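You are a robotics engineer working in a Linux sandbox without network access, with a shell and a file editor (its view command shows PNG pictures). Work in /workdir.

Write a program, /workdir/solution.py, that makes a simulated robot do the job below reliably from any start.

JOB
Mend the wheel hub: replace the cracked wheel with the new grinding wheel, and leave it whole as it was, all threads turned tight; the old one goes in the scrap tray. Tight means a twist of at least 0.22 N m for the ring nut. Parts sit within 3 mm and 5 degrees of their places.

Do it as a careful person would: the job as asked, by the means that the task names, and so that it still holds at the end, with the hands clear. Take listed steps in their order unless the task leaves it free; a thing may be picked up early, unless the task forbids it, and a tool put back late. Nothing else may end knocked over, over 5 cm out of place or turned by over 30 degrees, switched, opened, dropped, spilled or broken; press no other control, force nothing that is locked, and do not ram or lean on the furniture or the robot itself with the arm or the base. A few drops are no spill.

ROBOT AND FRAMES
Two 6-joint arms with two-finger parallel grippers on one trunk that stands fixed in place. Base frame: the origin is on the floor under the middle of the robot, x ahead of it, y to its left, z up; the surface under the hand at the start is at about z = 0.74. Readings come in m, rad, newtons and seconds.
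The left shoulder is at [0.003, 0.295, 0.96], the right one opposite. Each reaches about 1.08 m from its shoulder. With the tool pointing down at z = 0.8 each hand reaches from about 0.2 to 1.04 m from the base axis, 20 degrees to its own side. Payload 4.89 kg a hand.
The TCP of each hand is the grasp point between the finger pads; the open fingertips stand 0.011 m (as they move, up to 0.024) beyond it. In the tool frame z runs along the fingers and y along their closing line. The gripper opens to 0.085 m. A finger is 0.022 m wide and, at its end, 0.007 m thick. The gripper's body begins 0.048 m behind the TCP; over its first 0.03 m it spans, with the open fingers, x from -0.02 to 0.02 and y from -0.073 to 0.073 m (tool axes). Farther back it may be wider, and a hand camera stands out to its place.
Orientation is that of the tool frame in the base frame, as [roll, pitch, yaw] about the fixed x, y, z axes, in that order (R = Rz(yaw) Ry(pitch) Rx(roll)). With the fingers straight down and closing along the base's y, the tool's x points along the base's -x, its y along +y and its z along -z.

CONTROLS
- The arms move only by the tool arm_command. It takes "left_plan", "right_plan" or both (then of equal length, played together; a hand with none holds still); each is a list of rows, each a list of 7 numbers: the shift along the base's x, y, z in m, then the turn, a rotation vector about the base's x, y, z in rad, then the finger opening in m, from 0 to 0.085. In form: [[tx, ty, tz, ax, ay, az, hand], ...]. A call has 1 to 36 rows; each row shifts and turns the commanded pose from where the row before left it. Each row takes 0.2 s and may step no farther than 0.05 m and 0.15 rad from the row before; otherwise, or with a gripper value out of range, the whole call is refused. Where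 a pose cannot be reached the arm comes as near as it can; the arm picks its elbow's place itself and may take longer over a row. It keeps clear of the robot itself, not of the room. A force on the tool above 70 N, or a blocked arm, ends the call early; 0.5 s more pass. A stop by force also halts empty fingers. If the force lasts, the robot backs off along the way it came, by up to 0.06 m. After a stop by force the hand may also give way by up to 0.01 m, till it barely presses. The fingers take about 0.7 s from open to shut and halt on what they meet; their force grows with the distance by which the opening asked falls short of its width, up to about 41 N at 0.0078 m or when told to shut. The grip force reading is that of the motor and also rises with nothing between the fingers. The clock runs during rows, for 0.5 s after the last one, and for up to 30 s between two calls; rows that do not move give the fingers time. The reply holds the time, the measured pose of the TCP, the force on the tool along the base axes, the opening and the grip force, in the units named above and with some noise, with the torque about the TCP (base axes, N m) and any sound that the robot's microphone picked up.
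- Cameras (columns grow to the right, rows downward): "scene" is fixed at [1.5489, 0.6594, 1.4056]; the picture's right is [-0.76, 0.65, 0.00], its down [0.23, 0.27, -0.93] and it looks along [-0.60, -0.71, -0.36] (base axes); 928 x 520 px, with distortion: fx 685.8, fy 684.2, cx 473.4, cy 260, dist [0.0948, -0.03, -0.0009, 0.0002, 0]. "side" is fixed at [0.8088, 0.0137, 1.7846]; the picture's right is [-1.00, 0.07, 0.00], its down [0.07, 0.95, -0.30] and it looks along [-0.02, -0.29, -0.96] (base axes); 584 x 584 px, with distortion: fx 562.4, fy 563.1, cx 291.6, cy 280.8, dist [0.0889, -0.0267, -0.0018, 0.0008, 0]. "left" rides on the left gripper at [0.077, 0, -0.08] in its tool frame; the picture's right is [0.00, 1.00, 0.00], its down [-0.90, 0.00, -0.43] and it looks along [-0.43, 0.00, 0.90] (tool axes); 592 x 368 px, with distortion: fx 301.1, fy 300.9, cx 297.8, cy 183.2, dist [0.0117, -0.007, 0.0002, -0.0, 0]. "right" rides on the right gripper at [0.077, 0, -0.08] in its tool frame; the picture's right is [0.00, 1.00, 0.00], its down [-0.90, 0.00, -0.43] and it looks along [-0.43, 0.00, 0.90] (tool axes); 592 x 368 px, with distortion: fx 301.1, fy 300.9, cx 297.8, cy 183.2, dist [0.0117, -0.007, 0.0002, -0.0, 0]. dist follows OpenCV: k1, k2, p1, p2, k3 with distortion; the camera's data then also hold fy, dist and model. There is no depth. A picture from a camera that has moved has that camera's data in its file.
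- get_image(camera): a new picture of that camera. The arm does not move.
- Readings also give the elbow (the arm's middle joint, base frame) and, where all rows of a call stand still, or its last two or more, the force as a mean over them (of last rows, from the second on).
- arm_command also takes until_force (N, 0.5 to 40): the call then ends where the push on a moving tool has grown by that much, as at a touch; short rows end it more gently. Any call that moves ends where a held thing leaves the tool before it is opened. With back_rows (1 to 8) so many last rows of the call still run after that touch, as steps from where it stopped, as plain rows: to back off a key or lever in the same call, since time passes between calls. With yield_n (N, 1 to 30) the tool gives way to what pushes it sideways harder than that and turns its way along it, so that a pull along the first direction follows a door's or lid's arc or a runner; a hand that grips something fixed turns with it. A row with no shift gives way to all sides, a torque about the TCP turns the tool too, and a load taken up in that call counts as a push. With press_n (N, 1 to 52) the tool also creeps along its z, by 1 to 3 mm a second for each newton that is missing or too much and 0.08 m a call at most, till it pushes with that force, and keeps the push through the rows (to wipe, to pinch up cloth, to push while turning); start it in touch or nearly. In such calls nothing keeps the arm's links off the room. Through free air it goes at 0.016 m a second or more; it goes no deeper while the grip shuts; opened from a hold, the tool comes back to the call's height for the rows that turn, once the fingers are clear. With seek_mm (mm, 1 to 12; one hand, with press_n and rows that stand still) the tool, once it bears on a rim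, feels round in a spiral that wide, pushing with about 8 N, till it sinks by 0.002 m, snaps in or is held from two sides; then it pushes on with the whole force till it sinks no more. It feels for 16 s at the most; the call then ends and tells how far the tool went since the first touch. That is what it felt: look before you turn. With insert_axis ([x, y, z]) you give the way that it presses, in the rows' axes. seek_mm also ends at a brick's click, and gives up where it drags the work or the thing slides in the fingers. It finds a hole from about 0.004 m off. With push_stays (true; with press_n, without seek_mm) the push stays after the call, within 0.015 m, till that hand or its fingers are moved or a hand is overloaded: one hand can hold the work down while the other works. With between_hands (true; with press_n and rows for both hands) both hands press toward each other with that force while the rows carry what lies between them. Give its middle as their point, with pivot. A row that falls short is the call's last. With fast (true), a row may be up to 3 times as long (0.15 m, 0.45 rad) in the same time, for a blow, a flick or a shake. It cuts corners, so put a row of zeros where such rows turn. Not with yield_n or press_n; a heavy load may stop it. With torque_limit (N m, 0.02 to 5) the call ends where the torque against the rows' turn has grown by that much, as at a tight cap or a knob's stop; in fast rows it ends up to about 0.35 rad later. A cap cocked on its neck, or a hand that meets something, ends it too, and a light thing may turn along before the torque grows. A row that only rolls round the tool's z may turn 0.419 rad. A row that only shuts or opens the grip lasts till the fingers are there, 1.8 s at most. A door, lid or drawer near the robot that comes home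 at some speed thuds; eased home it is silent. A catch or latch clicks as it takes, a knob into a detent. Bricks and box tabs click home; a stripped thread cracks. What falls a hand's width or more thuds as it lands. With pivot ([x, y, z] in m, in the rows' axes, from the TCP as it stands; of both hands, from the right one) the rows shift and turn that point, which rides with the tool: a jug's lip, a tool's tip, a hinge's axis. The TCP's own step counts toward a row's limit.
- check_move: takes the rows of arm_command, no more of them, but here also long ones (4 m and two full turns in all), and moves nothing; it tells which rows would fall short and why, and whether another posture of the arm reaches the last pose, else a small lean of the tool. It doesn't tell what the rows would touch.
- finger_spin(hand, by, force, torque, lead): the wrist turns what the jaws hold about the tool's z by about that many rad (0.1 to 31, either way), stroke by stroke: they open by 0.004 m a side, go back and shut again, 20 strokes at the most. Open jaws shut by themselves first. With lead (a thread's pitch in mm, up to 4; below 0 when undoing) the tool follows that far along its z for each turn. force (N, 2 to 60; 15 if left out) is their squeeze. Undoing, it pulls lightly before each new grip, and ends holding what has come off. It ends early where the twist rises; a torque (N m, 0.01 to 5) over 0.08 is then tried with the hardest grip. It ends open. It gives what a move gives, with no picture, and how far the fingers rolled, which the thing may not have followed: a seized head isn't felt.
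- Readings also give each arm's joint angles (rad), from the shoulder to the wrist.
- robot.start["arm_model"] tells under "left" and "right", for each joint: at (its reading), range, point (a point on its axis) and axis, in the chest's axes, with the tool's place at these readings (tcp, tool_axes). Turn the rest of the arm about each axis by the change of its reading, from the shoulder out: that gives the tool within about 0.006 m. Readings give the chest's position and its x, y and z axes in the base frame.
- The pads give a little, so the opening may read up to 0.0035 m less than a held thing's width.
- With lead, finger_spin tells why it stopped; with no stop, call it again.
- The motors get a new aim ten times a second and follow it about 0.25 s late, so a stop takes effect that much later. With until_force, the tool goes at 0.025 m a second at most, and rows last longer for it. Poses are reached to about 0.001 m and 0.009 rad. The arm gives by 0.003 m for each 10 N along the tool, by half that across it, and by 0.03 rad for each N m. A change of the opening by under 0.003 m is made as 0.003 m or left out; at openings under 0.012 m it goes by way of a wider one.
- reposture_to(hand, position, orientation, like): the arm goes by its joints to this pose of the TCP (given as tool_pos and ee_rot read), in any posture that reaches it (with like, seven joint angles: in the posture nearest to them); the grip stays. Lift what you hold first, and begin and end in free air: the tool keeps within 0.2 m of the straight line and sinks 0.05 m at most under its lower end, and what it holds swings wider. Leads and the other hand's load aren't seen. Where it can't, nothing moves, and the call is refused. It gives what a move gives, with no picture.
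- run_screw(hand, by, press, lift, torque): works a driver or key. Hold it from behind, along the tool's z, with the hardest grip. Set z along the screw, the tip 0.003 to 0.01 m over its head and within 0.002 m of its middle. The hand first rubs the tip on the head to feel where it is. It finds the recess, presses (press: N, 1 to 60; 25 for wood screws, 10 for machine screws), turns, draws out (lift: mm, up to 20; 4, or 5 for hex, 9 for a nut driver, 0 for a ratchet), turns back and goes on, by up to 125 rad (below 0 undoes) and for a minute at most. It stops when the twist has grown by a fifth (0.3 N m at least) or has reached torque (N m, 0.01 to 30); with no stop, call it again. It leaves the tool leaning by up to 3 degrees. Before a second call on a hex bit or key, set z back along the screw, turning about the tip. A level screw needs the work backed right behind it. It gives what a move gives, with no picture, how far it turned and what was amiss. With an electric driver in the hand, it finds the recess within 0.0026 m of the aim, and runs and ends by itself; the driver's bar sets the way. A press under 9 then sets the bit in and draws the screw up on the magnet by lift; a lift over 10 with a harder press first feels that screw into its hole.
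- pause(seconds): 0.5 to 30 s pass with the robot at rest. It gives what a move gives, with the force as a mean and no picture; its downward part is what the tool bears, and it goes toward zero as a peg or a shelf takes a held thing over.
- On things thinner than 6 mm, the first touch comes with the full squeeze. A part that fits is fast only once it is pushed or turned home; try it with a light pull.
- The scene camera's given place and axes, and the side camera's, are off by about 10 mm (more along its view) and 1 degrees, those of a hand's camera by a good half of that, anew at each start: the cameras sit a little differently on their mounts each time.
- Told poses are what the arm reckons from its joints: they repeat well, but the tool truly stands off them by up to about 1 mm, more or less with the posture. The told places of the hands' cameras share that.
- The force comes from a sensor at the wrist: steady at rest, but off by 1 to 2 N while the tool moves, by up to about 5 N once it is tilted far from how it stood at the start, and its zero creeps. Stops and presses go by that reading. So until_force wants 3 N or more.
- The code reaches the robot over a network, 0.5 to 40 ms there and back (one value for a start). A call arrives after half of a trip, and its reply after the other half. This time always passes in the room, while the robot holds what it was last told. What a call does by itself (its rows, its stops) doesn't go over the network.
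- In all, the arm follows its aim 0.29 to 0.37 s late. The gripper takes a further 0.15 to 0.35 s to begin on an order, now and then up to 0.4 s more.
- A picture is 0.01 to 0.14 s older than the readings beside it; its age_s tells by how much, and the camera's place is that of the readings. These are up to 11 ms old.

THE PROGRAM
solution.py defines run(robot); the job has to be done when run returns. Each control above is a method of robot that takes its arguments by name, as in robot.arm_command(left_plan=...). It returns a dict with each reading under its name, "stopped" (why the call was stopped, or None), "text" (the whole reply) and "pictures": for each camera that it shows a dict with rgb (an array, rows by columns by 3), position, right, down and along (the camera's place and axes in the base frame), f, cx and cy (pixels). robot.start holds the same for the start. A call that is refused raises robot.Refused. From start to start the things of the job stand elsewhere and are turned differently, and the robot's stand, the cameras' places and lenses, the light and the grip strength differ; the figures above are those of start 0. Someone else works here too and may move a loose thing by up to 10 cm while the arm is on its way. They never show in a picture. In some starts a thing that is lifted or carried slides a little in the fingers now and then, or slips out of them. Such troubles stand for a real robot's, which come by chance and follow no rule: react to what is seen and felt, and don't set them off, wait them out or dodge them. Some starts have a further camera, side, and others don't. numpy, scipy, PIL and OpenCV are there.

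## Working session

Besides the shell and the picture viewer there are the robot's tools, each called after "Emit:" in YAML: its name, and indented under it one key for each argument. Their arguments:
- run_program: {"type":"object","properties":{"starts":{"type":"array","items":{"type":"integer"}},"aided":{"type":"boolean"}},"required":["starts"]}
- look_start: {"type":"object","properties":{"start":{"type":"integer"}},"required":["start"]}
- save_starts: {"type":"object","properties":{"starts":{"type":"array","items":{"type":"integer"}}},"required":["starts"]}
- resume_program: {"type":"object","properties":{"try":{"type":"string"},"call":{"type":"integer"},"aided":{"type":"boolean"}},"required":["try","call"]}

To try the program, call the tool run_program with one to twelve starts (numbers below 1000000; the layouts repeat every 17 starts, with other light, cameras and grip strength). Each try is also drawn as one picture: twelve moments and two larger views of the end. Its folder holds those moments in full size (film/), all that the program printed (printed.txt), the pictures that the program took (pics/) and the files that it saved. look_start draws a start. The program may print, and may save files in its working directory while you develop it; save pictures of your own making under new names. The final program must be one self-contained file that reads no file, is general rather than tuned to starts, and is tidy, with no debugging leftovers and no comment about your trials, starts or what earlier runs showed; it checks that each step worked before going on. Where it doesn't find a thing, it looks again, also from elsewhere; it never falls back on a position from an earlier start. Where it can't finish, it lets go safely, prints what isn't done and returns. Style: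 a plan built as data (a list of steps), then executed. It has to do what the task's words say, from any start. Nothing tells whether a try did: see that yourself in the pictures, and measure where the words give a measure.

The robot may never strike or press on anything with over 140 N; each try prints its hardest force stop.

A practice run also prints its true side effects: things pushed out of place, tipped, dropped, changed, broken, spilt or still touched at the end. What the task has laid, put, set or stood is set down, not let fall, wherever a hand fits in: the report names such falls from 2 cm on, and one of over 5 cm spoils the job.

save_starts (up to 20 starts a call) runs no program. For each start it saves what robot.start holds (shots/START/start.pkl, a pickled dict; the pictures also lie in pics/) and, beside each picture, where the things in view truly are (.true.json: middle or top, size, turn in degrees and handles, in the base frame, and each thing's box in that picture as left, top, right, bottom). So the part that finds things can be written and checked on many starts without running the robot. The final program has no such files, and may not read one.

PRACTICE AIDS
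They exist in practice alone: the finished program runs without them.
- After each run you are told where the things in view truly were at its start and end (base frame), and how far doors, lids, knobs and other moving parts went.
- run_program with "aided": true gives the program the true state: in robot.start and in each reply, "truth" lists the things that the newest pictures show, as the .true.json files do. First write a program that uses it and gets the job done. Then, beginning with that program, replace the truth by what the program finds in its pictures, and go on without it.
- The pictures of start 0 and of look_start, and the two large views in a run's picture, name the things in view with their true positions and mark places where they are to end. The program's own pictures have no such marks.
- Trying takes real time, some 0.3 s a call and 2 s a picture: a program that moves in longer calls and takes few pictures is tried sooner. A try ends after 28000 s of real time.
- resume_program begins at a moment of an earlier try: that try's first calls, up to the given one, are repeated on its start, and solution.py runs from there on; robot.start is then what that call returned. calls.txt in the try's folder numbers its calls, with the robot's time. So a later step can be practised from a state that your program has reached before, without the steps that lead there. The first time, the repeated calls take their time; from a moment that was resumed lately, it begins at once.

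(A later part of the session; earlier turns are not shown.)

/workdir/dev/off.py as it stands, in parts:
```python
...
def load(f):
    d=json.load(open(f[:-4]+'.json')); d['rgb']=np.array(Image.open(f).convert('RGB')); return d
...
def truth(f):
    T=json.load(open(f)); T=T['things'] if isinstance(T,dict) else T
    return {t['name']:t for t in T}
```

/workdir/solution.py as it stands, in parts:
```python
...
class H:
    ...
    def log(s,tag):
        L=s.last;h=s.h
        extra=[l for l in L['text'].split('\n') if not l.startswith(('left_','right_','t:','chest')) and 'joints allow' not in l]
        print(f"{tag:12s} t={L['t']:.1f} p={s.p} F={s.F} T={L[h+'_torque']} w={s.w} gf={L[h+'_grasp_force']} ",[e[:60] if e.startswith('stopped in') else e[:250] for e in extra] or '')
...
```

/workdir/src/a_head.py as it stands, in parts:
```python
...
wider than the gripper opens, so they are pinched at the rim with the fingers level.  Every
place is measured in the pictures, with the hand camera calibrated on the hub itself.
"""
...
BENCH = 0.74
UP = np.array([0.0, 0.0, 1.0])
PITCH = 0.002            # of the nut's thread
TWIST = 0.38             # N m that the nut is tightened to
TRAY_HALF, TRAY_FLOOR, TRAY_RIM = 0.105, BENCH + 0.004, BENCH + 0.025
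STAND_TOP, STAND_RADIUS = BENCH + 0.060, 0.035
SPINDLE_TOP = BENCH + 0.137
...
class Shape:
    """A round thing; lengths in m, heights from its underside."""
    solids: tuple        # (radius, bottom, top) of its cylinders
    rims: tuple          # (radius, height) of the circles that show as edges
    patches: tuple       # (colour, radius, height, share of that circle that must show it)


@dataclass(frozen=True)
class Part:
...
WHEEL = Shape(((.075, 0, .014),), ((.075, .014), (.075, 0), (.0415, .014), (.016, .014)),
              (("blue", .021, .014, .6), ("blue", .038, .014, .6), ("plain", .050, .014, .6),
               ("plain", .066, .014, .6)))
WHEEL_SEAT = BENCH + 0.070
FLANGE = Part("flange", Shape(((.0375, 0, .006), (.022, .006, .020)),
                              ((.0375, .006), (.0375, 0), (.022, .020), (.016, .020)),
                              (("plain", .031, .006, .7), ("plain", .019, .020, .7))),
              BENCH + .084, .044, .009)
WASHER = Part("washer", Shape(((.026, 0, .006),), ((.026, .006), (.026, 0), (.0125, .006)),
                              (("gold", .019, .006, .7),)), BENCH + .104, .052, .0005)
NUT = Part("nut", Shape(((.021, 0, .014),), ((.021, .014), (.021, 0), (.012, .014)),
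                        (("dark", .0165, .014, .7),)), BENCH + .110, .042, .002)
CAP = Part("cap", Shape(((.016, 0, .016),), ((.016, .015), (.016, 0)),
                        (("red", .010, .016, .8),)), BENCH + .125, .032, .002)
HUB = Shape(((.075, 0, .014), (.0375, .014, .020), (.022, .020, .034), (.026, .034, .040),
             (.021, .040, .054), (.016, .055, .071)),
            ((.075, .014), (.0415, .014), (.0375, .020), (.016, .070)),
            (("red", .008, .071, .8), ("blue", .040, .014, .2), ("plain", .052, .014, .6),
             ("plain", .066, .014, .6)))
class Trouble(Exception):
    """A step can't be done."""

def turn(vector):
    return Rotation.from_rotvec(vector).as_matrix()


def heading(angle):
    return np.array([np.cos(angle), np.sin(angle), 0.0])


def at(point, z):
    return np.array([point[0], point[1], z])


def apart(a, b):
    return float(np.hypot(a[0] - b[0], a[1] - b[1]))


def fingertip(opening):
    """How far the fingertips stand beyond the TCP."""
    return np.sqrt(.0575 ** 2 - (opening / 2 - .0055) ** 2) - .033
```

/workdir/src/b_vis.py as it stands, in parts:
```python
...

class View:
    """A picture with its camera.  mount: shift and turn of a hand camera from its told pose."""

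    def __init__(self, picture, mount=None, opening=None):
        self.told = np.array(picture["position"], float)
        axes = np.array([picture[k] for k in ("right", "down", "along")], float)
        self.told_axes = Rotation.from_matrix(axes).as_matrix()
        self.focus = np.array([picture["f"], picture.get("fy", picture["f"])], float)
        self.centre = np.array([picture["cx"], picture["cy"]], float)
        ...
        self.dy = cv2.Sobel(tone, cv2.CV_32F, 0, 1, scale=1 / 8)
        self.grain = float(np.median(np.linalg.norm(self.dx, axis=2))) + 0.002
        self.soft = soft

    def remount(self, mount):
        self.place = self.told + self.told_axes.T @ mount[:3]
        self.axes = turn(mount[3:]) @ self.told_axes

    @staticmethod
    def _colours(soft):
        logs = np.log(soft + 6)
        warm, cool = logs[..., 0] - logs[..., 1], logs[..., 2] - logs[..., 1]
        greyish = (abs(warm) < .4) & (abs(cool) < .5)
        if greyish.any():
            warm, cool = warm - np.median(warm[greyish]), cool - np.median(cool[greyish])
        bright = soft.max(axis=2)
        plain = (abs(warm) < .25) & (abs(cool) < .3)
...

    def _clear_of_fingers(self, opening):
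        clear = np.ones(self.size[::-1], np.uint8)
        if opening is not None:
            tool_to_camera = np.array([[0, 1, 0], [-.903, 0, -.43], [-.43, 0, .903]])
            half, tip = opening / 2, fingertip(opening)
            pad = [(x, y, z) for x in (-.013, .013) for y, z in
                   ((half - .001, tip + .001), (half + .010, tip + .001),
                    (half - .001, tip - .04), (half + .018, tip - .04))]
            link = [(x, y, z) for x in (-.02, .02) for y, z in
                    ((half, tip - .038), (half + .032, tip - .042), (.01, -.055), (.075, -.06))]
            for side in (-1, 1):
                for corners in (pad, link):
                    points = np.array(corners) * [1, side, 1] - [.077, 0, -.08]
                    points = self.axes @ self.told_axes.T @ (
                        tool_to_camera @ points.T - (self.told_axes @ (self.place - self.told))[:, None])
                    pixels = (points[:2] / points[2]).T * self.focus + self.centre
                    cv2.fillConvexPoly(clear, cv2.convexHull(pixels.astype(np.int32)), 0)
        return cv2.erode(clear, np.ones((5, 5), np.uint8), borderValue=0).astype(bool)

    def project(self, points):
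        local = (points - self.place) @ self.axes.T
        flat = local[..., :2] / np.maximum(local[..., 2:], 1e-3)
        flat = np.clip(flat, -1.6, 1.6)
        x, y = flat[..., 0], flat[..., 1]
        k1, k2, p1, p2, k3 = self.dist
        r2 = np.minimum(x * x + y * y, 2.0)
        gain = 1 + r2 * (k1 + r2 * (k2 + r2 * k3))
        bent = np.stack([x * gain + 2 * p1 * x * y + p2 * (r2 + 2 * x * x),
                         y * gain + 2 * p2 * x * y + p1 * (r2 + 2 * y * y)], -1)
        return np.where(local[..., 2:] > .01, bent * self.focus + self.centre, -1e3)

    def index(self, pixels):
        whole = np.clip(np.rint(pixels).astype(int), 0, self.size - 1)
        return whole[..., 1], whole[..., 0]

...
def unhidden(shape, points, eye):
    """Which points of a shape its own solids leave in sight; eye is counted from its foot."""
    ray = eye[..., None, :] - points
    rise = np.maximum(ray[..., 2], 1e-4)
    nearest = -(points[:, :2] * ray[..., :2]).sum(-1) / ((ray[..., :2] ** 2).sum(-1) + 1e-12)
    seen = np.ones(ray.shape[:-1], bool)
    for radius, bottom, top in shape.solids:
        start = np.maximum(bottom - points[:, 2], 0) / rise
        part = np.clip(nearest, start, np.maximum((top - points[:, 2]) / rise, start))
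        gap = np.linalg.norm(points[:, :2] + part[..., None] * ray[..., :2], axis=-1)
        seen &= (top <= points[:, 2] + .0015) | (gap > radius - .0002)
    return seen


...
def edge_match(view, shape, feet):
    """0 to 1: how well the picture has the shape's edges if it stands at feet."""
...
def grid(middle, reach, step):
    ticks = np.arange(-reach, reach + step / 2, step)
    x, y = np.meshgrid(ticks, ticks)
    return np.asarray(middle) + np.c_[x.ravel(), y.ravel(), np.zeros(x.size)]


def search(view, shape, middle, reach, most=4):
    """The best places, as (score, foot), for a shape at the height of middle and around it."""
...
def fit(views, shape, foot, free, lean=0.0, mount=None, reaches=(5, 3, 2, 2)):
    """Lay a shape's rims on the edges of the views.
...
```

```bash
cd /workdir/src; python3 - <<'E'
p='b_vis.py'; s=open(p).read()
i=s.index('class View:'); j=s.index('    @staticmethod')
s=s[:i]+'''def camera_axes(picture):
    axes = np.array([picture[key] for key in ("right", "down", "along")], float)
    return Rotation.from_matrix(axes).as_matrix()


class View:
    """A picture with its camera.

    mount is the shift and turn of a hand camera from its told pose; fingers are convex bodies,
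    given by their corners, that stand in the picture.
    """

    def __init__(self, picture, mount=np.zeros(6), fingers=()):
        self.told, self.told_axes = np.array(picture["position"], float), camera_axes(picture)
        self.focus = np.array([picture["f"], picture.get("fy", picture["f"])], float)
        self.centre = np.array([picture["cx"], picture["cy"]], float)
        self.dist = np.array(picture.get("dist", np.zeros(5)), float)
        self.remount(mount)
        self.soft = cv2.GaussianBlur(np.asarray(picture["rgb"], np.float32)[..., :3], (0, 0), .9)
        self.size = np.array(self.soft.shape[1::-1])
        self.colours = self._colours(self.soft)
        self.tone = np.log(self.soft + .4 * np.median(self.soft) + 5)
        self.dx = cv2.Sobel(self.tone, cv2.CV_32F, 1, 0, scale=1 / 8)
        self.dy = cv2.Sobel(self.tone, cv2.CV_32F, 0, 1, scale=1 / 8)
        self.grain = float(np.median(np.linalg.norm(self.dx, axis=2))) + .002
        clear = np.ones(self.size[::-1], np.uint8)
        for corners in fingers:
            cv2.fillConvexPoly(clear, cv2.convexHull(self.project(corners).astype(np.int32)), 0)
        self.clear = cv2.erode(clear, np.ones((5, 5), np.uint8), borderValue=0).astype(bool)

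    def remount(self, mount):
        self.place = self.told + self.told_axes.T @ mount[:3]
        self.axes = turn(mount[3:]) @ self.told_axes

'''+s[j:]
i=s.index('    def _clear_of_fingers'); j=s.index('    def project')
s=s[:i]+s[j:]
s=s.replace("flat = np.clip(flat, -1.6, 1.6)","flat = np.clip(flat, -4, 4)")
s=s.replace('''        gap = np.linalg.norm(points[:, :2] + part[..., None] * ray[..., :2], axis=-1)
        seen &= (top <= points[:, 2] + .0015) | (gap > radius - .0002)
''','''        inner, outer = (np.linalg.norm(points[:, :2] + along[..., None] * ray[..., :2], axis=-1)
                        for along in (np.clip(nearest, enter, leave), leave))
        seen &= (top <= points[:, 2] + .0015) | (inner > radius - .0002) | (outer < shape.bore)
''').replace('''        start = np.maximum(bottom - points[:, 2], 0) / rise
        part = np.clip(nearest, start, np.maximum((top - points[:, 2]) / rise, start))
''','''        enter = np.maximum(bottom - points[:, 2], 0) / rise
        leave = np.maximum((top - points[:, 2]) / rise, enter)
''')
s+='''def from_above(view, image, middle, reach, step):
    """An image of the view laid out on the level plane through middle, and where it is known."""
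    points = grid(middle, reach, step)
    side = int(round(np.sqrt(len(points))))
    where = view.index(view.project(points).reshape(side, side, 2))
    return image[where], view.clear[where], points.reshape(side, side, 3)


def find_tray(view, middle, reach):
    """The square that best covers the red of the view: share of it seen red, middle, heading."""
    step = max(.002, reach / 120)
    reach += 1.5 * TRAY_HALF
    high, known, points = from_above(view, view.colours["red"], at(middle, TRAY_RIM), reach, step)
    low, known_low, _ = from_above(view, view.colours["red"], at(middle, BENCH), reach, step)
    votes = np.where(high & low, 1, -.4).astype(np.float32) * (known & known_low)
    side = int(round(TRAY_HALF / step)) * 2 + 1
    centre = ((len(votes) - 1) / 2,) * 2
    best = (0.0, at(middle, TRAY_FLOOR), 0.0)
    for degrees in np.arange(0, 90, 1.5):
        warp = cv2.getRotationMatrix2D(centre, degrees, 1)
        cover = cv2.boxFilter(cv2.warpAffine(votes, warp, votes.shape), -1, (side, side),
                              borderType=cv2.BORDER_CONSTANT)
        if cover.max() > best[0]:
            rows, columns = np.nonzero(cover > cover.max() - .002)
            pixel = cv2.invertAffineTransform(warp) @ [columns.mean(), rows.mean(), 1]
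            best = (float(cover.max()), at(points[0, 0, :2] + pixel * step, TRAY_FLOOR),
                    np.radians(degrees))
    return best


def bare_bench(view, seed, room):
    """Points with that much bare bench round them, on the stretch of bench nearest to seed."""
    step = .004
    smooth = cv2.GaussianBlur(view.tone, (0, 0), 1.2)
    slope = np.sqrt((cv2.Sobel(smooth, cv2.CV_32F, 1, 0, scale=1 / 8) ** 2
                     + cv2.Sobel(smooth, cv2.CV_32F, 0, 1, scale=1 / 8) ** 2).sum(2))
    marked = (slope > max(.016, 4 * np.median(slope))) | ~view.colours["plain"]
    marked = cv2.dilate(marked.astype(np.uint8), np.ones((3, 3), np.uint8)).astype(bool)
    marked, known, points = from_above(view, marked, at(seed, BENCH), .36, step)
    free = np.pad(known & ~marked, 1).astype(np.uint8)
    roomy = cv2.distanceTransform(free, cv2.DIST_L2, 5)[1:-1, 1:-1] * step > room
    if not roomy.any():
        return np.zeros((0, 3))
    _, labels = cv2.connectedComponents(roomy.astype(np.uint8))
    nearest = np.linalg.norm(points[roomy] - at(seed, BENCH), axis=1).argmin()
    return points[labels == labels[roomy][nearest]]


'''
open(p,'w').write(s)
p='a_head.py'; s=open(p).read()
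s=s.replace('''that circle that must show it)
''','''that circle that must show it)
    bore: float = 0.0
''')
i=s.index('FLANGE = '); j=s.index('CAP = ')
s=s[:i]+'''FLANGE = Part("flange", Shape(((.0375, 0, .006), (.022, .006, .020)),
                              ((.0375, .006), (.0375, 0), (.022, .020), (.016, .020), (.016, 0)),
                              (("plain", .031, .006, .7), ("plain", .019, .020, .7)), .016),
              BENCH + .084, .044, .009)
WASHER = Part("washer", Shape(((.026, 0, .006),),
                              ((.026, .006), (.026, 0), (.0125, .006), (.0125, 0)),
                              (("gold", .019, .006, .7),), .0125), BENCH + .104, .052, .001)
NUT = Part("nut", Shape(((.021, 0, .014),), ((.0207, .014), (.0207, 0), (.012, .014), (.012, 0)),
                        (("dark", .0165, .014, .7),), .012), BENCH + .110, .041, .002)
'''+s[j:]
s=s.replace('''    bore: float = 0.0
''','''    bore: float = 0.0

    @property
    def radius(self):
        return self.solids[0][0]

    @property
    def height(self):
        return self.solids[-1][2]
''')
s=s.replace('''def turn(''','''class Slipped(Trouble):
    """What the hand held has left it."""


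def turn(''',1)
open(p,'w').write(s)
E
cat > c_arm.py <<'E'
# ---------------------------------------------------------------- reaching

def downward(yaw):
    """Fingers straight down, with the hand camera looking toward yaw."""
    return turn(yaw * UP) @ np.diag([-1.0, 1.0, -1.0])


def sideways(yaw, pitch, front):
    """Fingers toward yaw, pitched down, one over the other, with the camera to the front."""
    z = heading(yaw) * np.cos(pitch) - UP * np.sin(pitch)
    x = front * heading(yaw + np.pi / 2)
    return np.c_[x, np.cross(z, x), z]


def line_of_balls(a, b, radius, count):
    return np.c_[np.linspace(a, b, count), np.full(count, radius)]


class Arm:
    """The kinematics of one arm."""

    def __init__(self, start, side):
        model, chest = start["arm_model"][side], np.array(start["chest position"])
        self.range = np.array(model["range"])
        self.points, self.axes = np.array(model["point"]) + chest, np.array(model["axis"], float)
        self.tcp, self.tool = np.array(model["tcp"]) + chest, np.array(model["tool_axes"]).T
        self.points, self.axes, self.tcp, self.tool = self.forward(-np.array(model["at"]))
        self.base = self.points[0]
        self.sense = np.sign(self.axes[0, 2])
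        self.upper = self.points[3, 2] - self.base[2]
        self.lower = self.points[4, 2] - self.points[3, 2]
        self.aside = self.points[5, 1] - self.base[1]
        self.link = self.points[6, 0] - self.points[5, 0]
        self.hand = abs(self.tcp[1] - self.points[5, 1])

    def forward(self, joints):
        """The joints' points and axes, the TCP and the tool's axes."""
        spin, shift, points, axes = np.eye(3), np.zeros(3), [], []
        for point, axis, angle in zip(self.points, self.axes, joints):
            points.append(spin @ point + shift)
            axes.append(spin @ axis)
            step = turn(axis * angle)
            shift, spin = spin @ (point - step @ point) + shift, spin @ step
        return np.array(points), np.array(axes), spin @ self.tcp + shift, spin @ self.tool

    def joints(self, place, tool):
        """Joint angles for a pose, or None.  The forearm ends above or behind the wrist."""
        z = tool[:, 2]
        wrist = place - self.hand * z - self.base
        if np.hypot(*wrist[:2]) < abs(self.aside) + .02:
            return None
        swing = np.arctan2(wrist[1], wrist[0]) - np.arcsin(self.aside / np.hypot(*wrist[:2]))
        ahead = heading(swing)
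        link = np.cross(z, np.cross(UP, ahead))
        link /= np.linalg.norm(link) + 1e-9
        link *= np.sign(link @ ahead if z[2] < -.97 else -link[2])
        out, up = (wrist - self.link * link) @ ahead, (wrist - self.link * link)[2]
        fold = (out ** 2 + up ** 2 - self.upper ** 2 - self.lower ** 2) / (2 * self.upper * self.lower)
        if abs(fold) > 1:
            return None
        elbow = np.arccos(fold)
        lift = np.arctan2(out, up) - np.arctan2(self.lower * np.sin(elbow),
                                                self.upper + self.lower * fold)
        bend = lift + elbow - np.arctan2(-link[2], link @ ahead)
        bend = (bend - self.range[4, 0]) % (2 * np.pi) + self.range[4, 0]
        joints = np.array([self.sense * swing, lift, 0, elbow, bend, 0, 0])
        for joint, column in ((5, 2), (6, 0)):
            _, axes, _, now = self.forward(joints)
            joints[joint] = np.arctan2(np.cross(now[:, column], tool[:, column]) @ axes[joint],
                                       now[:, column] @ tool[:, column])
        within = np.all(joints >= self.range[:, 0]) and np.all(joints <= self.range[:, 1])
        return joints if within and elbow > .19 and .3 < abs(joints[5]) < 2.72 else None

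    def balls(self, joints, opening):
        """Forearm, wrist, camera and knuckles as balls: rows of x, y, z, radius."""
        points, _, tcp, tool = self.forward(joints)
        z = tool[:, 2]
        wrist = tcp - self.hand * z
        balls = [line_of_balls(points[3], points[4], .042, 14),
                 line_of_balls(points[4] + .16 * (points[4] - points[5]), points[5], .042, 6),
                 line_of_balls(points[5], wrist + .1 * (wrist - points[5]), .042, 5),
                 line_of_balls(wrist - .02 * z, tcp - .10 * z, .041, 9),
                 [np.r_[tcp + tool @ [.077, 0, -.085], .028]],
                 [np.r_[tcp + tool @ [-.045, 0, -.095], .025]]]
        wide = opening / .085
        knuckle = np.array([.013, .057 + .006 * wide, -.064 - .022 * wide])
        joint = np.array([.013, .026 + opening / 2, fingertip(opening) - .051])
        for mirror in ([1, 1, 1], [-1, 1, 1], [1, -1, 1], [-1, -1, 1]):
            balls.append(line_of_balls(tcp + tool @ (knuckle * mirror),
                                       tcp + tool @ (joint * mirror), .007, 4))
        return np.concatenate(balls)


def gap_to(beyond):
    """Distance to a solid, from how far each point lies beyond each of its faces."""
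    return np.linalg.norm(np.maximum(beyond, 0), axis=1) + np.minimum(beyond.max(1), 0)


def gap_to_box(points, middle, yaw, half, top):
    local = (points - middle) @ turn(yaw * UP)
    return gap_to(np.c_[abs(local[:, :2]) - half, points[:, 2] - top])


def gap_to_post(points, middle, radius, top):
    return gap_to(np.c_[np.linalg.norm((points - middle)[:, :2], axis=1) - radius,
                        points[:, 2] - top])


E
cat > d_hand.py <<'E'
# ---------------------------------------------------------------- moving

class Hand:
    """One hand: its readings, its moves and its camera."""

    def __init__(self, robot, side):
        self.robot, self.side, self.reply = robot, side, robot.start
        self.arm = Arm(robot.start, side)
        self.opening = min(self.width, .085)
        self.load = 0.0      # width of what it carries
        self.mount = np.zeros(6)
        picture = robot.start["pictures"][side]
        self.camera_place = self.tool.T @ (np.array(picture["position"]) - self.place)
        self.camera_axes = camera_axes(picture) @ self.tool

    def reading(self, name):
        return np.array(self.reply[f"{self.side}_{name}"], float)

    @property
    def place(self):
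        return self.reading("tool_pos")

    @property
    def tool(self):
        return Rotation.from_euler("xyz", self.reading("ee_rot")).as_matrix()

    @property
    def width(self):
        return float(self.reading("width"))

    @property
    def wrist(self):
        """The wrist's roll about the tool's z."""
        return self.reading("joint angles")[6] * np.sign(self.arm.axes[6] @ self.arm.tool[:, 2])

    def rows(self, shift=(0, 0, 0), spin=(0, 0, 0), count=1):
        return [[float(x) / count for x in (*shift, *spin)] + [float(self.opening)]] * count

    def play(self, rows, **options):
        """Run rows; tells whether they were stopped."""
        for first in range(0, len(rows), 36):
            self.reply = self.robot.arm_command(**{f"{self.side}_plan": rows[first:first + 36]},
                                                **options)
            stopped = bool(self.reply["stopped"])
            if stopped and self.load and not options:
                self.reply = self.robot.pause(seconds=.8)
            self.check_load()
            if stopped:
                return True
        return False

    def check_load(self):
        if self.width < .65 * self.load:
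            self.load = 0.0
            raise Slipped("it slipped out of the fingers")

    def way(self, poses, step, swing):
        place, tool, rows = self.place, self.tool, []
        for next_place, next_tool in poses:
            next_tool = tool if next_tool is None else next_tool
            shift, spin = next_place - place, Rotation.from_matrix(next_tool @ tool.T).as_rotvec()
            count = max(1, np.linalg.norm(shift) / step, np.linalg.norm(spin) / swing)
            rows += self.rows(shift, spin, int(np.ceil(count)))
            place, tool = next_place, next_tool
        return rows

    def travel(self, *poses):
        """Go through these (place, tool) poses in free air."""
        step, swing = (.025, .07) if self.load else (.04, .13)
        for _ in range(2):
            if self.play(self.way(poses, step, swing) + self.rows()):
                raise Trouble("the hand was stopped on its way: " + self.reply["text"][:200])
            if np.linalg.norm(self.place - poses[-1][0]) < .006:
                return
            poses = poses[-1:]
        raise Trouble("a pose is out of reach")

    def go(self, place, tool=None):
        self.travel((place, tool))

    def settle(self, place, tool):
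        """Go to a pose and take up the play of the joints."""
        for _ in range(3):
            off = Rotation.from_matrix(tool @ self.tool.T).magnitude()
            if np.linalg.norm(place - self.place) < .0004 and off < .005:
                return
            self.go(place, tool)

    def feel(self, place, tool=None, force=4, step=.003):
        """Go slowly toward a pose; tells whether the hand met something."""
        return self.play(self.way([(place, tool)], step, .03), until_force=force)

    def feel_to(self, z, force=4, step=.003):
        return self.feel(at(self.place, z), None, force, step)

    def press(self, force, **options):
        self.play(self.rows(count=3), press_n=force, insert_axis=[0, 0, -1], **options)

    def roll_rows(self, angle, rise=0.0):
        """Rows that roll the downward hand till its wrist stands at angle."""
        by = angle - self.wrist
        return self.rows(rise * UP, -by * UP, int(abs(by) / .39) + 1)

    def open(self, opening):
        self.opening, self.load = opening, 0.0
        self.play(self.rows())

    def grasp(self, width):
        """Shut the fingers; tells whether they hold something of that width."""
        self.open(0.0)
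        self.load = width if abs(self.width - width) < .004 else 0.0
        return bool(self.load)

    def reposture(self, choices):
        """Change the arm's posture, to the first of these poses that it can go to."""
        for place, tool in choices:
            joints = self.arm.joints(place, tool)
            if joints is None:
                continue
            try:
                self.reply = self.robot.reposture_to(
                    hand=self.side, position=place.tolist(), like=joints.tolist(),
                    orientation=Rotation.from_matrix(tool).as_euler("xyz").tolist())
            except self.robot.Refused:
                continue
            if abs(self.reading("joint angles") - joints).max() < .3:
                return True
        return False

    def view(self, picture):
        """A picture of this hand's camera, placed by the hand's own readings."""
        tool = camera_axes(picture).T @ self.camera_axes
        half, tip = self.width / 2, fingertip(self.width)
        pad = [(x, y, z) for x in (-.013, .013) for y, z in (
            (half - .001, tip), (half + .010, tip), (half - .001, tip - .04), (half + .018, tip - .04))]
        link = [(x, y, z) for x in (-.02, .02) for y, z in (
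            (half, tip - .038), (half + .032, tip - .042), (.01, -.055), (.075, -.06))]
        fingers = [self.place + np.array(corners) * [1, side, 1] @ tool.T
                   for corners in (pad, link) for side in (-1, 1)]
        return View({**picture, "position": self.place + tool @ self.camera_place},
                    self.mount, fingers)

    def look(self):
        return self.view(self.robot.get_image(camera=self.side)["pictures"][self.side])


E
cat > e_job.py <<'E'
# ---------------------------------------------------------------- the job

OVER_SPINDLE = SPINDLE_TOP + .008    # underside of a part that passes over the spindle
OVER_TRAY = TRAY_RIM + .022          # and of one that passes over the tray
STROKE = 2.8                         # rad that the wrist rolls to either side
PINCH = .046                         # from the fingertips to the middle of a pinched wheel


def grip_height(part):
    """From a part's underside up to the TCP that holds it."""
    return part.tips + fingertip(part.width)


class Job:
    def __init__(self, robot):
        self.robot = robot
        self.hands = [Hand(robot, side) for side in ("left", "right")]
        self.hand = self.hands[0]
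        self.hub = self.spare = self.tray = None    # feet of both wheels, middle of the tray
        self.tray_yaw = self.row = 0.0
        self.front = 1       # +1 where the robot stands to the left of the row of things
        self.spots = []      # free places on the bench
        self.lying = {}      # where each loose part was last
        self.views = []
        self.level = False   # whether the arm is in its posture for level fingers

    @property
    def down(self):
        return downward(self.row)

    def on_row(self, origin, along, across, z):
        return at(origin + along * heading(self.row)
                  + across * self.front * heading(self.row + np.pi / 2), z)

    # ------------------------------------------------------------ finding

    def find_hub(self):
        pictures = self.robot.start["pictures"]
        self.views = [View(picture) for name, picture in pictures.items()
                      if name not in ("left", "right")]
        self.views += [hand.view(pictures[hand.side]) for hand in self.hands]
        for hand in self.hands:
            hand.open(.085)
        if self.try_hubs(self.views):
            return
        for swing in (0, .7, -.7):
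            for hand in self.hands:
                self.clear_for(hand)
                hand.go(at([.5, .5 * hand.arm.base[1]], 1.25), downward(swing))
                self.views.append(hand.look())
                if self.try_hubs(self.views[-1:]):
                    return
        raise Trouble("the hub is nowhere to be seen")

    def clear_for(self, hand):
        """Work with this hand, the other one waiting before its own shoulder."""
        self.hand = hand
        for other in self.hands:
            rest = at(other.arm.base + [.29, 0, 0], 1.25)
            if other is not hand and np.linalg.norm(other.place - rest) > .02:
                other.travel((at(other.place, max(other.place[2], 1.15)), None), (rest, downward(0)))

    def try_hubs(self, views):
        """Look closely at each likely place in these views."""
        likely = sorted((hit for view in views for hit in search(view, HUB, [.7, 0, WHEEL_SEAT], .6, 2)),
                        key=lambda hit: -hit[0])
        for score, foot in likely[:3]:
            hand = min(self.hands, key=lambda hand: apart(hand.arm.base, foot))
            over = at(foot - [.05, 0, 0], 1.06)
            if score < .5 or hand.arm.joints(over, downward(0)) is None:
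                continue
            self.clear_for(hand)
            hand.go(over, downward(0))
            view = hand.look()
            hits = search(view, HUB, foot, .08, 1)
            if hits and hits[0][0] > .5:
                self.hub = hits[0][1]
                self.views.append(view)
                return True
        return False

    def calibrate(self):
        """Fit the hub's axis and the camera's mount to pictures from all round the hub."""
        hand, views = self.hand, self.views[-1:]
        for z, wrist in ((.98, -2.1), (.92, 0), (.98, 2.1)):
            hand.go(at(self.hub, z))
            hand.play(hand.roll_rows(wrist) + hand.rows())
            views.append(hand.look())
        hand.play(hand.roll_rows(0))
        self.hub, _, hand.mount, share = fit(views, HUB, self.hub, (.02, .02, 0), mount=hand.mount,
                                             reaches=(16, 12, 8, 5, 3, 2))
        if share < .6:
            raise Trouble("the pictures of the hub don't agree")
        self.views = self.views[:-1] + views

    def sight(self, finder):
        """The best (score, ...) that finder gets from the pictures so far, or else from new ones."""
        best = max((finder(view) for view in self.views), key=lambda hit: hit[0])
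        for wrist in (0, 1.4, 2.8, -1.4, -2.8, 0):
            if best[0] > .55 and abs(self.hand.wrist) < 1.5:
                return best
            self.hand.go(at(self.hub - [.1, 0, 0], 1.15))
            self.hand.play(self.hand.roll_rows(wrist) + self.hand.rows())
            best = max(best, finder(self.hand.look()), key=lambda hit: hit[0])
        if best[0] > .55:
            return best
        raise Trouble("the new wheel or the tray is nowhere to be seen")

    def survey(self):
        """Find the new wheel, the tray and room for the small parts."""
        hand = self.hand
        self.spare = self.sight(lambda view: (search(view, WHEEL, at(self.hub, STAND_TOP), .45, 1)
                                              or [(0, None)])[0])[1]
        _, self.tray, self.tray_yaw = self.sight(lambda view: find_tray(view, self.hub, .45))
        self.row = np.arctan2(*(self.spare - self.tray)[1::-1])
        self.front = -np.sign(self.hub @ heading(self.row + np.pi / 2))
        across = downward(self.row - self.front * np.pi / 2)
        hand.go(self.on_row(self.hub, 0, .06, 1.02), across)
        views = self.views[-4:] + [hand.look()]
        self.hub, _, hand.mount, _ = fit(views, HUB, self.hub, (.02, .02, 0), mount=hand.mount)
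        self.spare = self.spot_wheel(views[-1], self.spare, .13, STAND_TOP, self.spare)
        for back, z in ((.17, 1.04), (.10, 1.12)):
            hand.go(self.on_row(self.tray, -back, .10, z), across)
            view = hand.look()
            self.update_tray(view, .5)
            if self.choose_spots(view):
                return
        raise Trouble("there is no room on the bench for the parts")

    def spot_wheel(self, view, near, reach, z, otherwise=None):
        for score, foot in search(view, WHEEL, at(near, z), reach, 1):
            if score > .55:
                return fit([view], WHEEL, foot, (.005, .005, 0))[0]
        return otherwise

    def update_tray(self, view, least):
        share, middle, yaw = find_tray(view, self.tray, .12)
        if share > least:
            self.tray, self.tray_yaw = middle, yaw
        return share > least

    def gap_to_tray(self, points):
        return gap_to_box(points, self.tray, self.tray_yaw, TRAY_HALF, TRAY_RIM)

    def choose_spots(self, view):
        """Four places on the bare bench, on the tray's far side from the hub."""
        points = bare_bench(view, self.on_row(self.tray, -.17, 0, BENCH), .048)
        offsets = (points - self.hub) @ turn(self.row * UP) * [1, self.front, 1]
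        keep = (self.gap_to_tray(points) > .06) & (offsets[:, 1] > -.10) & (offsets[:, 0] < -.2)
        points, offsets = points[keep], offsets[keep]
        points = points[np.argsort(-offsets[:, 0] - .25 * np.minimum(offsets[:, 1], .05))]
        self.spots = []
        for point in points:
            if all(apart(point, spot) > .088 for spot in self.spots) and len(self.spots) < 4:
                if self.hand.arm.joints(at(point, .9), self.down) is not None:
                    self.spots.append(point)
        return len(self.spots) == 4

    def locate(self, part):
        """Where a loose part lies now; the hand ends above it."""
        hand, near = self.hand, self.lying[part]
        hand.open(.085)
        looks = [(near, .12, .02, 0), (near, .26, .2, 0), (near, .26, .2, 1.57), (near, .26, .2, -1.57),
                 (self.tray, .35, .35, 0), (self.tray, .35, .35, 1.57), (self.tray, .35, .35, -1.57)]
        for middle, height, reach, swing in looks:
            pose = at(middle, max(middle[2] + height, self.safe_height(middle))), downward(self.row + swing)
            if hand.arm.joints(*pose) is None:
                continue
            self.hop(*pose)
            view = hand.look()
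            levels = {round(z, 3) for z in (near[2], BENCH, TRAY_FLOOR + WHEEL.height, FLANGE.seat)}
            hits = [hit for z in (levels if reach > .1 else [near[2]])
                    for hit in search(view, part.shape, at(middle, z), reach, 2)]
            for score, foot in sorted(hits, key=lambda hit: -hit[0])[:2]:
                if score < .5:
                    break
                if reach < .1:
                    foot, _, _, share = fit([view], part.shape, foot, (.005, .005, 0))
                    if share > .65 and apart(foot, near) < .004:
                        return foot
                foot = self.confirm(part, foot)
                if foot is not None:
                    return foot
        raise Trouble(f"the {part.name} is nowhere to be seen")

    def confirm(self, part, foot):
        """A part's foot from two close pictures, or None if it isn't there."""
        hand, views = self.hand, []
        for swing in (1.3, 0):
            pose = at(foot, max(foot[2] + .12, self.safe_height(foot))), downward(self.row + swing)
            if hand.arm.joints(*pose) is None:
                return None
            self.hop(*pose)
            views.append(hand.look())
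            hits = search(views[-1], part.shape, foot, .03, 1)
            if not hits or hits[0][0] < .45:
                return None
            foot = hits[0][1]
        columns = [at(foot + (views[1].place - foot) * (z - foot[2]) / (views[1].place - foot)[2], z)
                   for z in np.arange(BENCH, SPINDLE_TOP, .002)]
        columns = np.array(columns)
        foot = columns[sum(edge_match(view, part.shape, columns) for view in views).argmax()]
        foot, _, _, share = fit(views, part.shape, foot, (.005, .005, .005))
        return at(foot, max(foot[2], BENCH)) if share > .6 else None

    # ------------------------------------------------------------ small parts

    def safe_height(self, place):
        """The lowest that the empty hand may hover there."""
        return SPINDLE_TOP + .04 if apart(place, self.hub) < .16 else BENCH + .09

    def hop(self, place, tool):
        """Take the empty hand up, over and down to a pose."""
        hand = self.hand
        if apart(place, hand.place) < .01:
            return hand.go(place, tool)
        z = max(self.safe_height(place), self.safe_height(hand.place))
        hand.travel((at(hand.place, max(z, hand.place[2])), None), (at(place, max(z, place[2])), tool),
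                    (place, tool))

    def take_from_hub(self, part, pull):
        hand = self.hand
        hand.open(part.width + .018)
        self.reach_down(self.hub, part.seat + grip_height(part))
        if not hand.grasp(part.width):
            raise Trouble(f"the {part.name} isn't between the fingers")
        self.lift_off(part, pull)

    def reach_down(self, place, z, tool=None):
        """Bring the open hand down round a part."""
        hand, tool = self.hand, self.down if tool is None else tool
        self.hop(at(place, max(z + .03, self.safe_height(place) - .03)), tool)
        hand.settle(at(place, hand.place[2]), tool)
        if hand.feel(at(place, z), tool, 8, .005):
            raise Trouble("the fingers met something on their way down")
        hand.settle(at(place, z), tool)

    def lift_off(self, part, pull):
        hand, z = self.hand, OVER_SPINDLE + grip_height(part)
        for _ in range(3):
            if not hand.feel_to(z, pull, .005):
                return
            hand.play(hand.rows(count=2), yield_n=2)
        raise Trouble(f"the {part.name} doesn't come off")

    def carry(self, part, place, z):
        """Carry a part, low over the bench, till its underside is at z over place."""
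        hand, lift = self.hand, grip_height(part)
        start, stops = hand.place, []
        for end, other in ((start, place), (place, start)):
            toward = at(other - end, 0) / max(apart(end, other), 1e-6)
            if apart(end, self.hub) < .17:
                reach = min(.13, apart(end, other) / 2)
                stops.append([at(end, OVER_SPINDLE), at(end + reach * toward, OVER_SPINDLE)])
                if apart(end, other) > .3:
                    stops[-1].append(at(end + .18 * toward, OVER_TRAY))
            else:
                stops.append([at(end, OVER_TRAY)])
        way = stops[0] + stops[1][::-1] + [at(place, z)]
        hand.travel((way[0] + lift * UP, None), *[(point + lift * UP, self.down) for point in way[1:]])

    def with_part(self, part, take, deliver):
        """Take a part and deliver it; if it slips out on the way, pick it up again."""
        for _ in range(4):
            try:
                take()
                return deliver()
            except Slipped:
                print(f"The {part.name} slipped out of the fingers; looking for it.")
                self.lying[part] = at(self.hand.place, BENCH)
                take = lambda: self.pick_up(part)
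        raise Trouble(f"the {part.name} keeps slipping out")

    def set_aside(self, part):
        hand = self.hand
        while self.spots:
            spot = self.spots[0]
            self.carry(part, spot, BENCH + .012)
            touched = hand.feel_to(BENCH - .006 + grip_height(part), 3, .002)
            self.spots.pop(0)
            if touched:
                self.lying[part] = at(hand.place, BENCH)
                return hand.open(part.width + .018)
        raise Trouble(f"there is no place to set the {part.name} down")

    def remove(self, part, pull=10):
        self.with_part(part, lambda: self.take_from_hub(part, pull), lambda: self.set_aside(part))

    def pick_up(self, part):
        hand = self.hand
        for _ in range(4):
            foot = self.lying[part] = self.locate(part)
            hand.open(part.width + .018)
            try:
                self.reach_down(foot, foot[2] + grip_height(part), self.roomiest(part, foot))
            except Trouble:
                continue
            if hand.grasp(part.width):
                del self.lying[part]
                if apart(foot, self.hub) < .03:
                    self.lift_off(part, 30)
                return
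        raise Trouble(f"the {part.name} can't be picked up")

    def roomiest(self, part, foot):
        """The turn of the hand that keeps its fingers clear of what lies round a part."""
        def room(swing):
            tool = downward(self.row + swing)
            tips = np.array([at(foot, BENCH) + tool @ [x, y * (part.width / 2 + .014), 0]
                             for x in (-.011, .011) for y in (-1, 1)])
            gaps = [abs(gap_to_box(tips, self.tray, self.tray_yaw, TRAY_HALF, 1))]
            gaps += [gap_to_post(tips, place, other.shape.radius, 1)
                     for other, place in self.lying.items() if other is not part]
            return min(np.min(gaps), .012) - .001 * abs(swing)
        return downward(self.row + max(np.linspace(-1.5, 1.5, 13), key=room))

    def lower_onto_spindle(self, z, slack):
        """Lower what the hand holds till the TCP is at z, feeling for the spindle where it stops."""
        hand = self.hand
        for spiral in (4, 6, 9, 12):
            hand.feel_to(z - slack)
            if hand.place[2] < z + slack:
                return True
            hand.press(8, seek_mm=spiral)
        return hand.place[2] < z + slack

    def bring_to_spindle(self, part, z):
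        """Carry a part over the spindle and lower it till its underside is at z."""
        hand = self.hand
        self.carry(part, self.hub, OVER_SPINDLE)
        for _ in range(3):
            hand.settle(at(self.hub, OVER_SPINDLE + grip_height(part)), self.down)
            hand.look()
            if self.lower_onto_spindle(z + grip_height(part), .005):
                return
            self.lift_off(part, 15)
        raise Trouble(f"the {part.name} doesn't go onto the spindle")

    def push_home(self, top, opening, force):
        """Feel a part's top with the fingertips and push it down if it stands proud."""
        hand, z = self.hand, top + fingertip(opening)
        for swing in (0, 1.57, -.8):
            self.hop(at(self.hub, SPINDLE_TOP + .035), downward(self.row + swing))
            hand.open(opening)
            if not hand.feel_to(z - .004, 4, .004):
                return False
            if hand.place[2] > z + .0015:
                hand.press(force)
            if hand.place[2] < z + .002:
                return True
        return False

    def refit(self, part):
        self.with_part(part, lambda: self.pick_up(part), lambda: self.bring_to_spindle(part, part.seat))
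        self.hand.open(part.width + .018)
        if not self.push_home(part.seat + part.shape.height, .031, 12):
            raise Trouble(f"the {part.name} doesn't sit at its height")

    def refit_cap(self):
        self.with_part(CAP, lambda: self.pick_up(CAP), lambda: self.bring_to_spindle(CAP, CAP.seat + .008))
        self.hand.press(24)
        self.hand.open(CAP.width + .018)
        if not self.push_home(CAP.seat + CAP.shape.height, .012, 28):
            raise Trouble("the cap doesn't go home")

    # ------------------------------------------------------------ the nut

    def regrip_nut(self, z, wrist, opening=0.0):
        """Let the nut go, roll the wrist and take the nut again, its underside being at z."""
        hand = self.hand
        hand.opening, hand.load = NUT.width + .015, 0.0
        hand.play(hand.rows() + hand.roll_rows(wrist))
        y = hand.tool[:, 1]
        hand.settle(at(self.hub, z + grip_height(NUT)), downward(np.arctan2(-y[0], y[1])))
        hand.open(opening)
        if abs(hand.width - NUT.width) > .004:
            raise Trouble("the nut isn't between the fingers")

    def nut_is_caught(self):
        return self.hand.feel_to(self.hand.place[2] + .006, 6, .002)

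    def unscrew(self):
        hand, z = self.hand, NUT.seat
        hand.open(NUT.width + .015)
        self.reach_down(self.hub, z + grip_height(NUT))
        for _ in range(12):
            self.regrip_nut(z, STROKE)
            rise = PITCH * STROKE / np.pi
            hand.play(hand.roll_rows(-STROKE, rise))
            z += rise
            if not self.nut_is_caught():
                hand.load, self.thread_top = NUT.width, z
                self.lift_off(NUT, 8)
                hand.play(hand.roll_rows(0))
                return
        raise Trouble("the nut doesn't come off")

    def remove_nut(self):
        self.with_part(NUT, self.unscrew, lambda: self.set_aside(NUT))

    def start_nut(self):
        """Set the nut on the thread and turn it till it has caught."""
        hand = self.hand
        self.with_part(NUT, lambda: self.pick_up(NUT),
                       lambda: self.bring_to_spindle(NUT, self.thread_top))
        hand.play(hand.roll_rows(STROKE), press_n=4, torque_limit=.3)
        z = self.thread_top - PITCH / 2
        for _ in range(4):
            self.regrip_nut(z, -STROKE)
            hand.play(hand.roll_rows(STROKE), press_n=4, torque_limit=.3)
            if self.nut_is_caught():
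                self.nut_height = z - PITCH * STROKE / np.pi
                return
            hand.feel_to(z - .004 + grip_height(NUT), 3, .002)
        raise Trouble("the nut doesn't catch on the thread")

    def tighten_nut(self):
        hand, z = self.hand, self.nut_height
        for _ in range(12):
            self.regrip_nut(z, -STROKE, NUT.width - .004)
            sink = PITCH * STROKE / np.pi
            stopped = hand.play(hand.roll_rows(STROKE, -sink), torque_limit=.2)
            z = max(z - sink, NUT.seat)
            if stopped and self.snug(z):
                hand.opening = NUT.width + .015
                hand.play(hand.rows() + hand.roll_rows(0))
                if self.push_home(NUT.seat + NUT.shape.height, .031, 4):
                    return
                raise Trouble("the nut is tight above its seat")
        raise Trouble("the nut doesn't get tight")

    def snug(self, z):
        """Turn the nut in small steps, reading the twist; tells whether it got tight."""
        hand = self.hand
        self.regrip_nut(z, -1)
        for _ in range(25):
            hand.play(hand.rows(spin=-.04 * UP, count=2) + hand.rows(count=2))
            twist = hand.reading("torque")[2]
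            if twist > TWIST:
                print(f"The nut holds a twist of {twist:.2f} N m.")
                return True
        return False

    # ------------------------------------------------------------ the wheels

    def pinch_pose(self, foot, yaw, pitch, tips, rise=0.0):
        """The hand with its fingertips that far from the middle of a wheel."""
        tool = sideways(yaw, np.radians(pitch), self.front)
        middle = foot + UP * (WHEEL.height / 2 + rise)
        return middle - tips * heading(yaw) - fingertip(WHEEL.height) * tool[:, 2], tool

    def clearance(self, poses, opening):
        """The least gap between the arm and the things on the bench over these poses."""
        least = .03
        for place, tool in poses:
            joints = self.hand.arm.joints(place, tool)
            if joints is None:
                return -1.0
            balls = self.hand.arm.balls(joints, opening)
            points, over = balls[:, :3], balls[:, 2] - BENCH
            before = (points - self.hub) @ heading(self.row + np.pi / 2) * self.front
            gaps = np.min([2 * over - balls[:, 3], self.gap_to_tray(points),
                           gap_to_post(points, self.hub, .012, SPINDLE_TOP),
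                           gap_to_post(points, self.hub, FLANGE.shape.radius, WHEEL_SEAT),
                           gap_to_box(points, self.hub, self.row, .06, BENCH + .012),
                           gap_to_post(points, self.spare, STAND_RADIUS, STAND_TOP),
                           .82 * (before + .11) + .57 * over], axis=0)
            least = min(least, (gaps - balls[:, 3]).min(), (joints[3] - .17) * .15,
                        (2.76 - abs(joints[5])) * .15)
        return least

    def best_way(self, choices, poses_of, what):
        """The choice whose poses keep the arm clearest of things and of its own limits."""
        gap, choice = max(((self.clearance(*poses_of(*choice)), choice) for choice in choices),
                          key=lambda rated: rated[0])
        if gap < -.008:
            raise Trouble(f"there is no way for the hand to {what}")
        return choice

    def yaws(self, step):
        """Headings from the robot's side of the row, those nearest to a slant first."""
        slants = sorted(np.arange(-10, 80, step), key=lambda slant: abs(slant - 35))
        return [self.row - self.front * np.radians(slant) for slant in slants]

    def hub_way(self, yaw):
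        return [self.pinch_pose(self.hub, yaw, *stage) for stage in (
            (15, .087, .12), (15, .087, .02), (15, .087), (8, .067), (0, PINCH), (0, PINCH, .11))]

    def spare_way(self, yaw, pitch):
        slope = np.radians(pitch)
        rise = .0175 / np.cos(slope) - (WHEEL.radius - PINCH) * np.tan(slope) - .0105
        return [self.pinch_pose(self.spare, yaw, pitch, *stage) for stage in (
            (.16, .15), (.088, .09), (.088, rise + .005), (.067, rise + .002), (PINCH, rise),
            (PINCH, .03), (.11, .11))]

    def tray_way(self, yaw):
        """Poses and openings that set the wheel's far edge down and let its near edge follow."""
        way = []
        for pitch, opening, edge, back in ((24, .014, .16, 0), (24, .014, .061, 0), (24, .032, .061, 0),
                                           (36, .05, .051, 0), (48, .066, .042, 0), (60, .07, .033, 0),
                                           (60, .07, .033, .022), (60, .07, .12, .022)):
            tool = sideways(yaw, np.radians(pitch), self.front)
            span = np.sqrt((2 * WHEEL.radius) ** 2 - min(edge, .061) ** 2)
            rim = self.tray + (WHEEL.radius + .008 - span - back) * heading(yaw) + edge * UP
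            way.append((rim + (WHEEL.radius - PINCH - fingertip(opening)) * tool[:, 2]
                        + opening / 2 * tool[:, 1] * np.sign(tool[2, 1]), tool, opening))
        return way

    def change_posture(self, level):
        """Go from the posture for fingers down to that for level fingers, or back."""
        hand = self.hand
        downs = [(self.on_row(self.hub, -back, 0, 1.05), self.down) for back in (.3, .2, .38)]
        levels = [(self.on_row(self.hub, -back, 0, 1.05), sideways(self.row - self.front * slant, .2, self.front))
                  for back, slant in ((.1, 0), (.05, .2), (0, .4))]
        starts, ends = (downs, levels) if level else (levels, downs)
        for start in starts:
            if hand.arm.joints(*start) is not None:
                hand.travel((at(hand.place, max(hand.place[2], .95)), None), start)
                if hand.reposture(ends):
                    self.level = level
                    return
        raise Trouble("the arm can't change its posture")

    def check_tray(self):
        self.hop(self.on_row(self.tray, -.05, 0, 1.05), self.down)
        if not self.update_tray(self.hand.look(), .4):
            _, self.tray, self.tray_yaw = self.sight(lambda view: find_tray(view, self.hub, .45))

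    def scrap_old_wheel(self):
        hand = self.hand
        self.check_tray()
        yaw, = self.best_way([(yaw,) for yaw in self.yaws(1.5)],
                             lambda yaw: (self.hub_way(yaw), .03), "reach the hub's wheel")
        self.hub_yaw = yaw
        way = self.hub_way(yaw)
        hand.open(.03)
        self.change_posture(True)
        hand.travel(*way[:2])
        hand.settle(*way[1])
        if any(hand.feel(*pose, 8, .005) for pose in way[2:5]):
            raise Trouble("the fingers don't get round the old wheel")
        hand.settle(*way[4])
        if not hand.grasp(WHEEL.height):
            raise Trouble("the old wheel isn't between the fingers")
        self.lift_wheel(WHEEL_SEAT, OVER_SPINDLE)
        hand.go(*way[5])
        for _ in range(3):
            yaw, = self.best_way([(yaw,) for yaw in self.yaws(5)], lambda yaw: (
                [pose[:2] for pose in self.tray_way(yaw)], .014), "reach the tray")
            hand.go(*self.tray_way(yaw)[0][:2])
            before = self.tray
            self.update_tray(hand.look(), .25)
            if apart(before, self.tray) < .008:
                break
        way = self.tray_way(yaw)
        hand.go(way[1][0] + .018 * UP, way[1][1])
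        hand.feel_to(way[1][0][2] - .008, 3, .002)
        hand.load = 0.0
        for place, tool, hand.opening in way[2:]:
            hand.play(hand.way([(place, tool)], .008, .05) + hand.rows())
        hand.go(hand.place + .06 * UP)
        self.scrap = self.spot_wheel(hand.look(), self.tray, .06, TRAY_FLOOR)
        if self.scrap is None:
            print("The old wheel can't be made out in the tray from here.")

    def lift_wheel(self, start, end):
        hand = self.hand
        z = hand.place[2] + end - start
        for _ in range(3):
            if not hand.feel_to(z, 15, .005):
                return
            hand.play(hand.rows(count=2), yield_n=2)
        raise Trouble("the wheel is stuck")

    def fetch_new_wheel(self):
        hand = self.hand
        hand.open(.035)
        for _ in range(3):
            yaw, pitch = self.best_way([(yaw, pitch) for pitch in (8, 10, 12) for yaw in self.yaws(2)],
                                       lambda *choice: (self.spare_way(*choice), .035),
                                       "reach the new wheel")
            before, views = self.spare, []
            for stage in (0, 1):
                hand.go(*self.spare_way(yaw, pitch)[stage])
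                views.append(hand.look())
                self.spare = self.spot_wheel(views[-1], self.spare, .13, STAND_TOP, self.spare)
                if apart(before, self.spare) > .008:
                    break
            else:
                self.spare, _, _, share = fit(views, WHEEL, self.spare, (.005, .005, 0))
                if share > .55:
                    break
        else:
            raise Trouble("the new wheel can't be made out")
        way = self.spare_way(yaw, pitch)
        hand.settle(*way[1])
        if any(hand.feel(*pose, 8, .005) for pose in way[2:5]):
            raise Trouble("the fingers don't get round the new wheel")
        hand.open(.022)
        hand.opening = 0.0
        hand.play(hand.rows(.007 * UP, count=4) + hand.rows(count=3))
        if not hand.grasp(WHEEL.height):
            raise Trouble("the new wheel isn't between the fingers")
        self.lift_wheel(0, .022)
        hand.go(*way[6])

    def mount_new_wheel(self):
        hand, way = self.hand, self.hub_way(self.hub_yaw)
        place, tool = way[4]
        hand.go(*way[5])
        for _ in range(3):
            hand.settle(at(place, place[2] + OVER_SPINDLE - WHEEL_SEAT), tool)
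            if self.lower_onto_spindle(place[2], .006):
                break
            self.lift_wheel(hand.place[2] - place[2], OVER_SPINDLE - WHEEL_SEAT)
        else:
            raise Trouble("the new wheel doesn't go onto the spindle")
        hand.open(.03)
        for pose in way[3], way[2]:
            hand.feel(*pose, 8, .005)
        hand.go(*way[0])
        self.change_posture(False)
        if not self.push_home(FLANGE.seat, .05, 12):
            raise Trouble("the new wheel doesn't sit at its height")

    # ------------------------------------------------------------ the end

    def inspect(self):
        hand = self.hand
        hand.go(hand.place + .04 * UP)
        hand.open(.085)
        hand.go(self.on_row(self.hub, -.1, .06, 1.05), downward(self.row - self.front * np.pi / 2))
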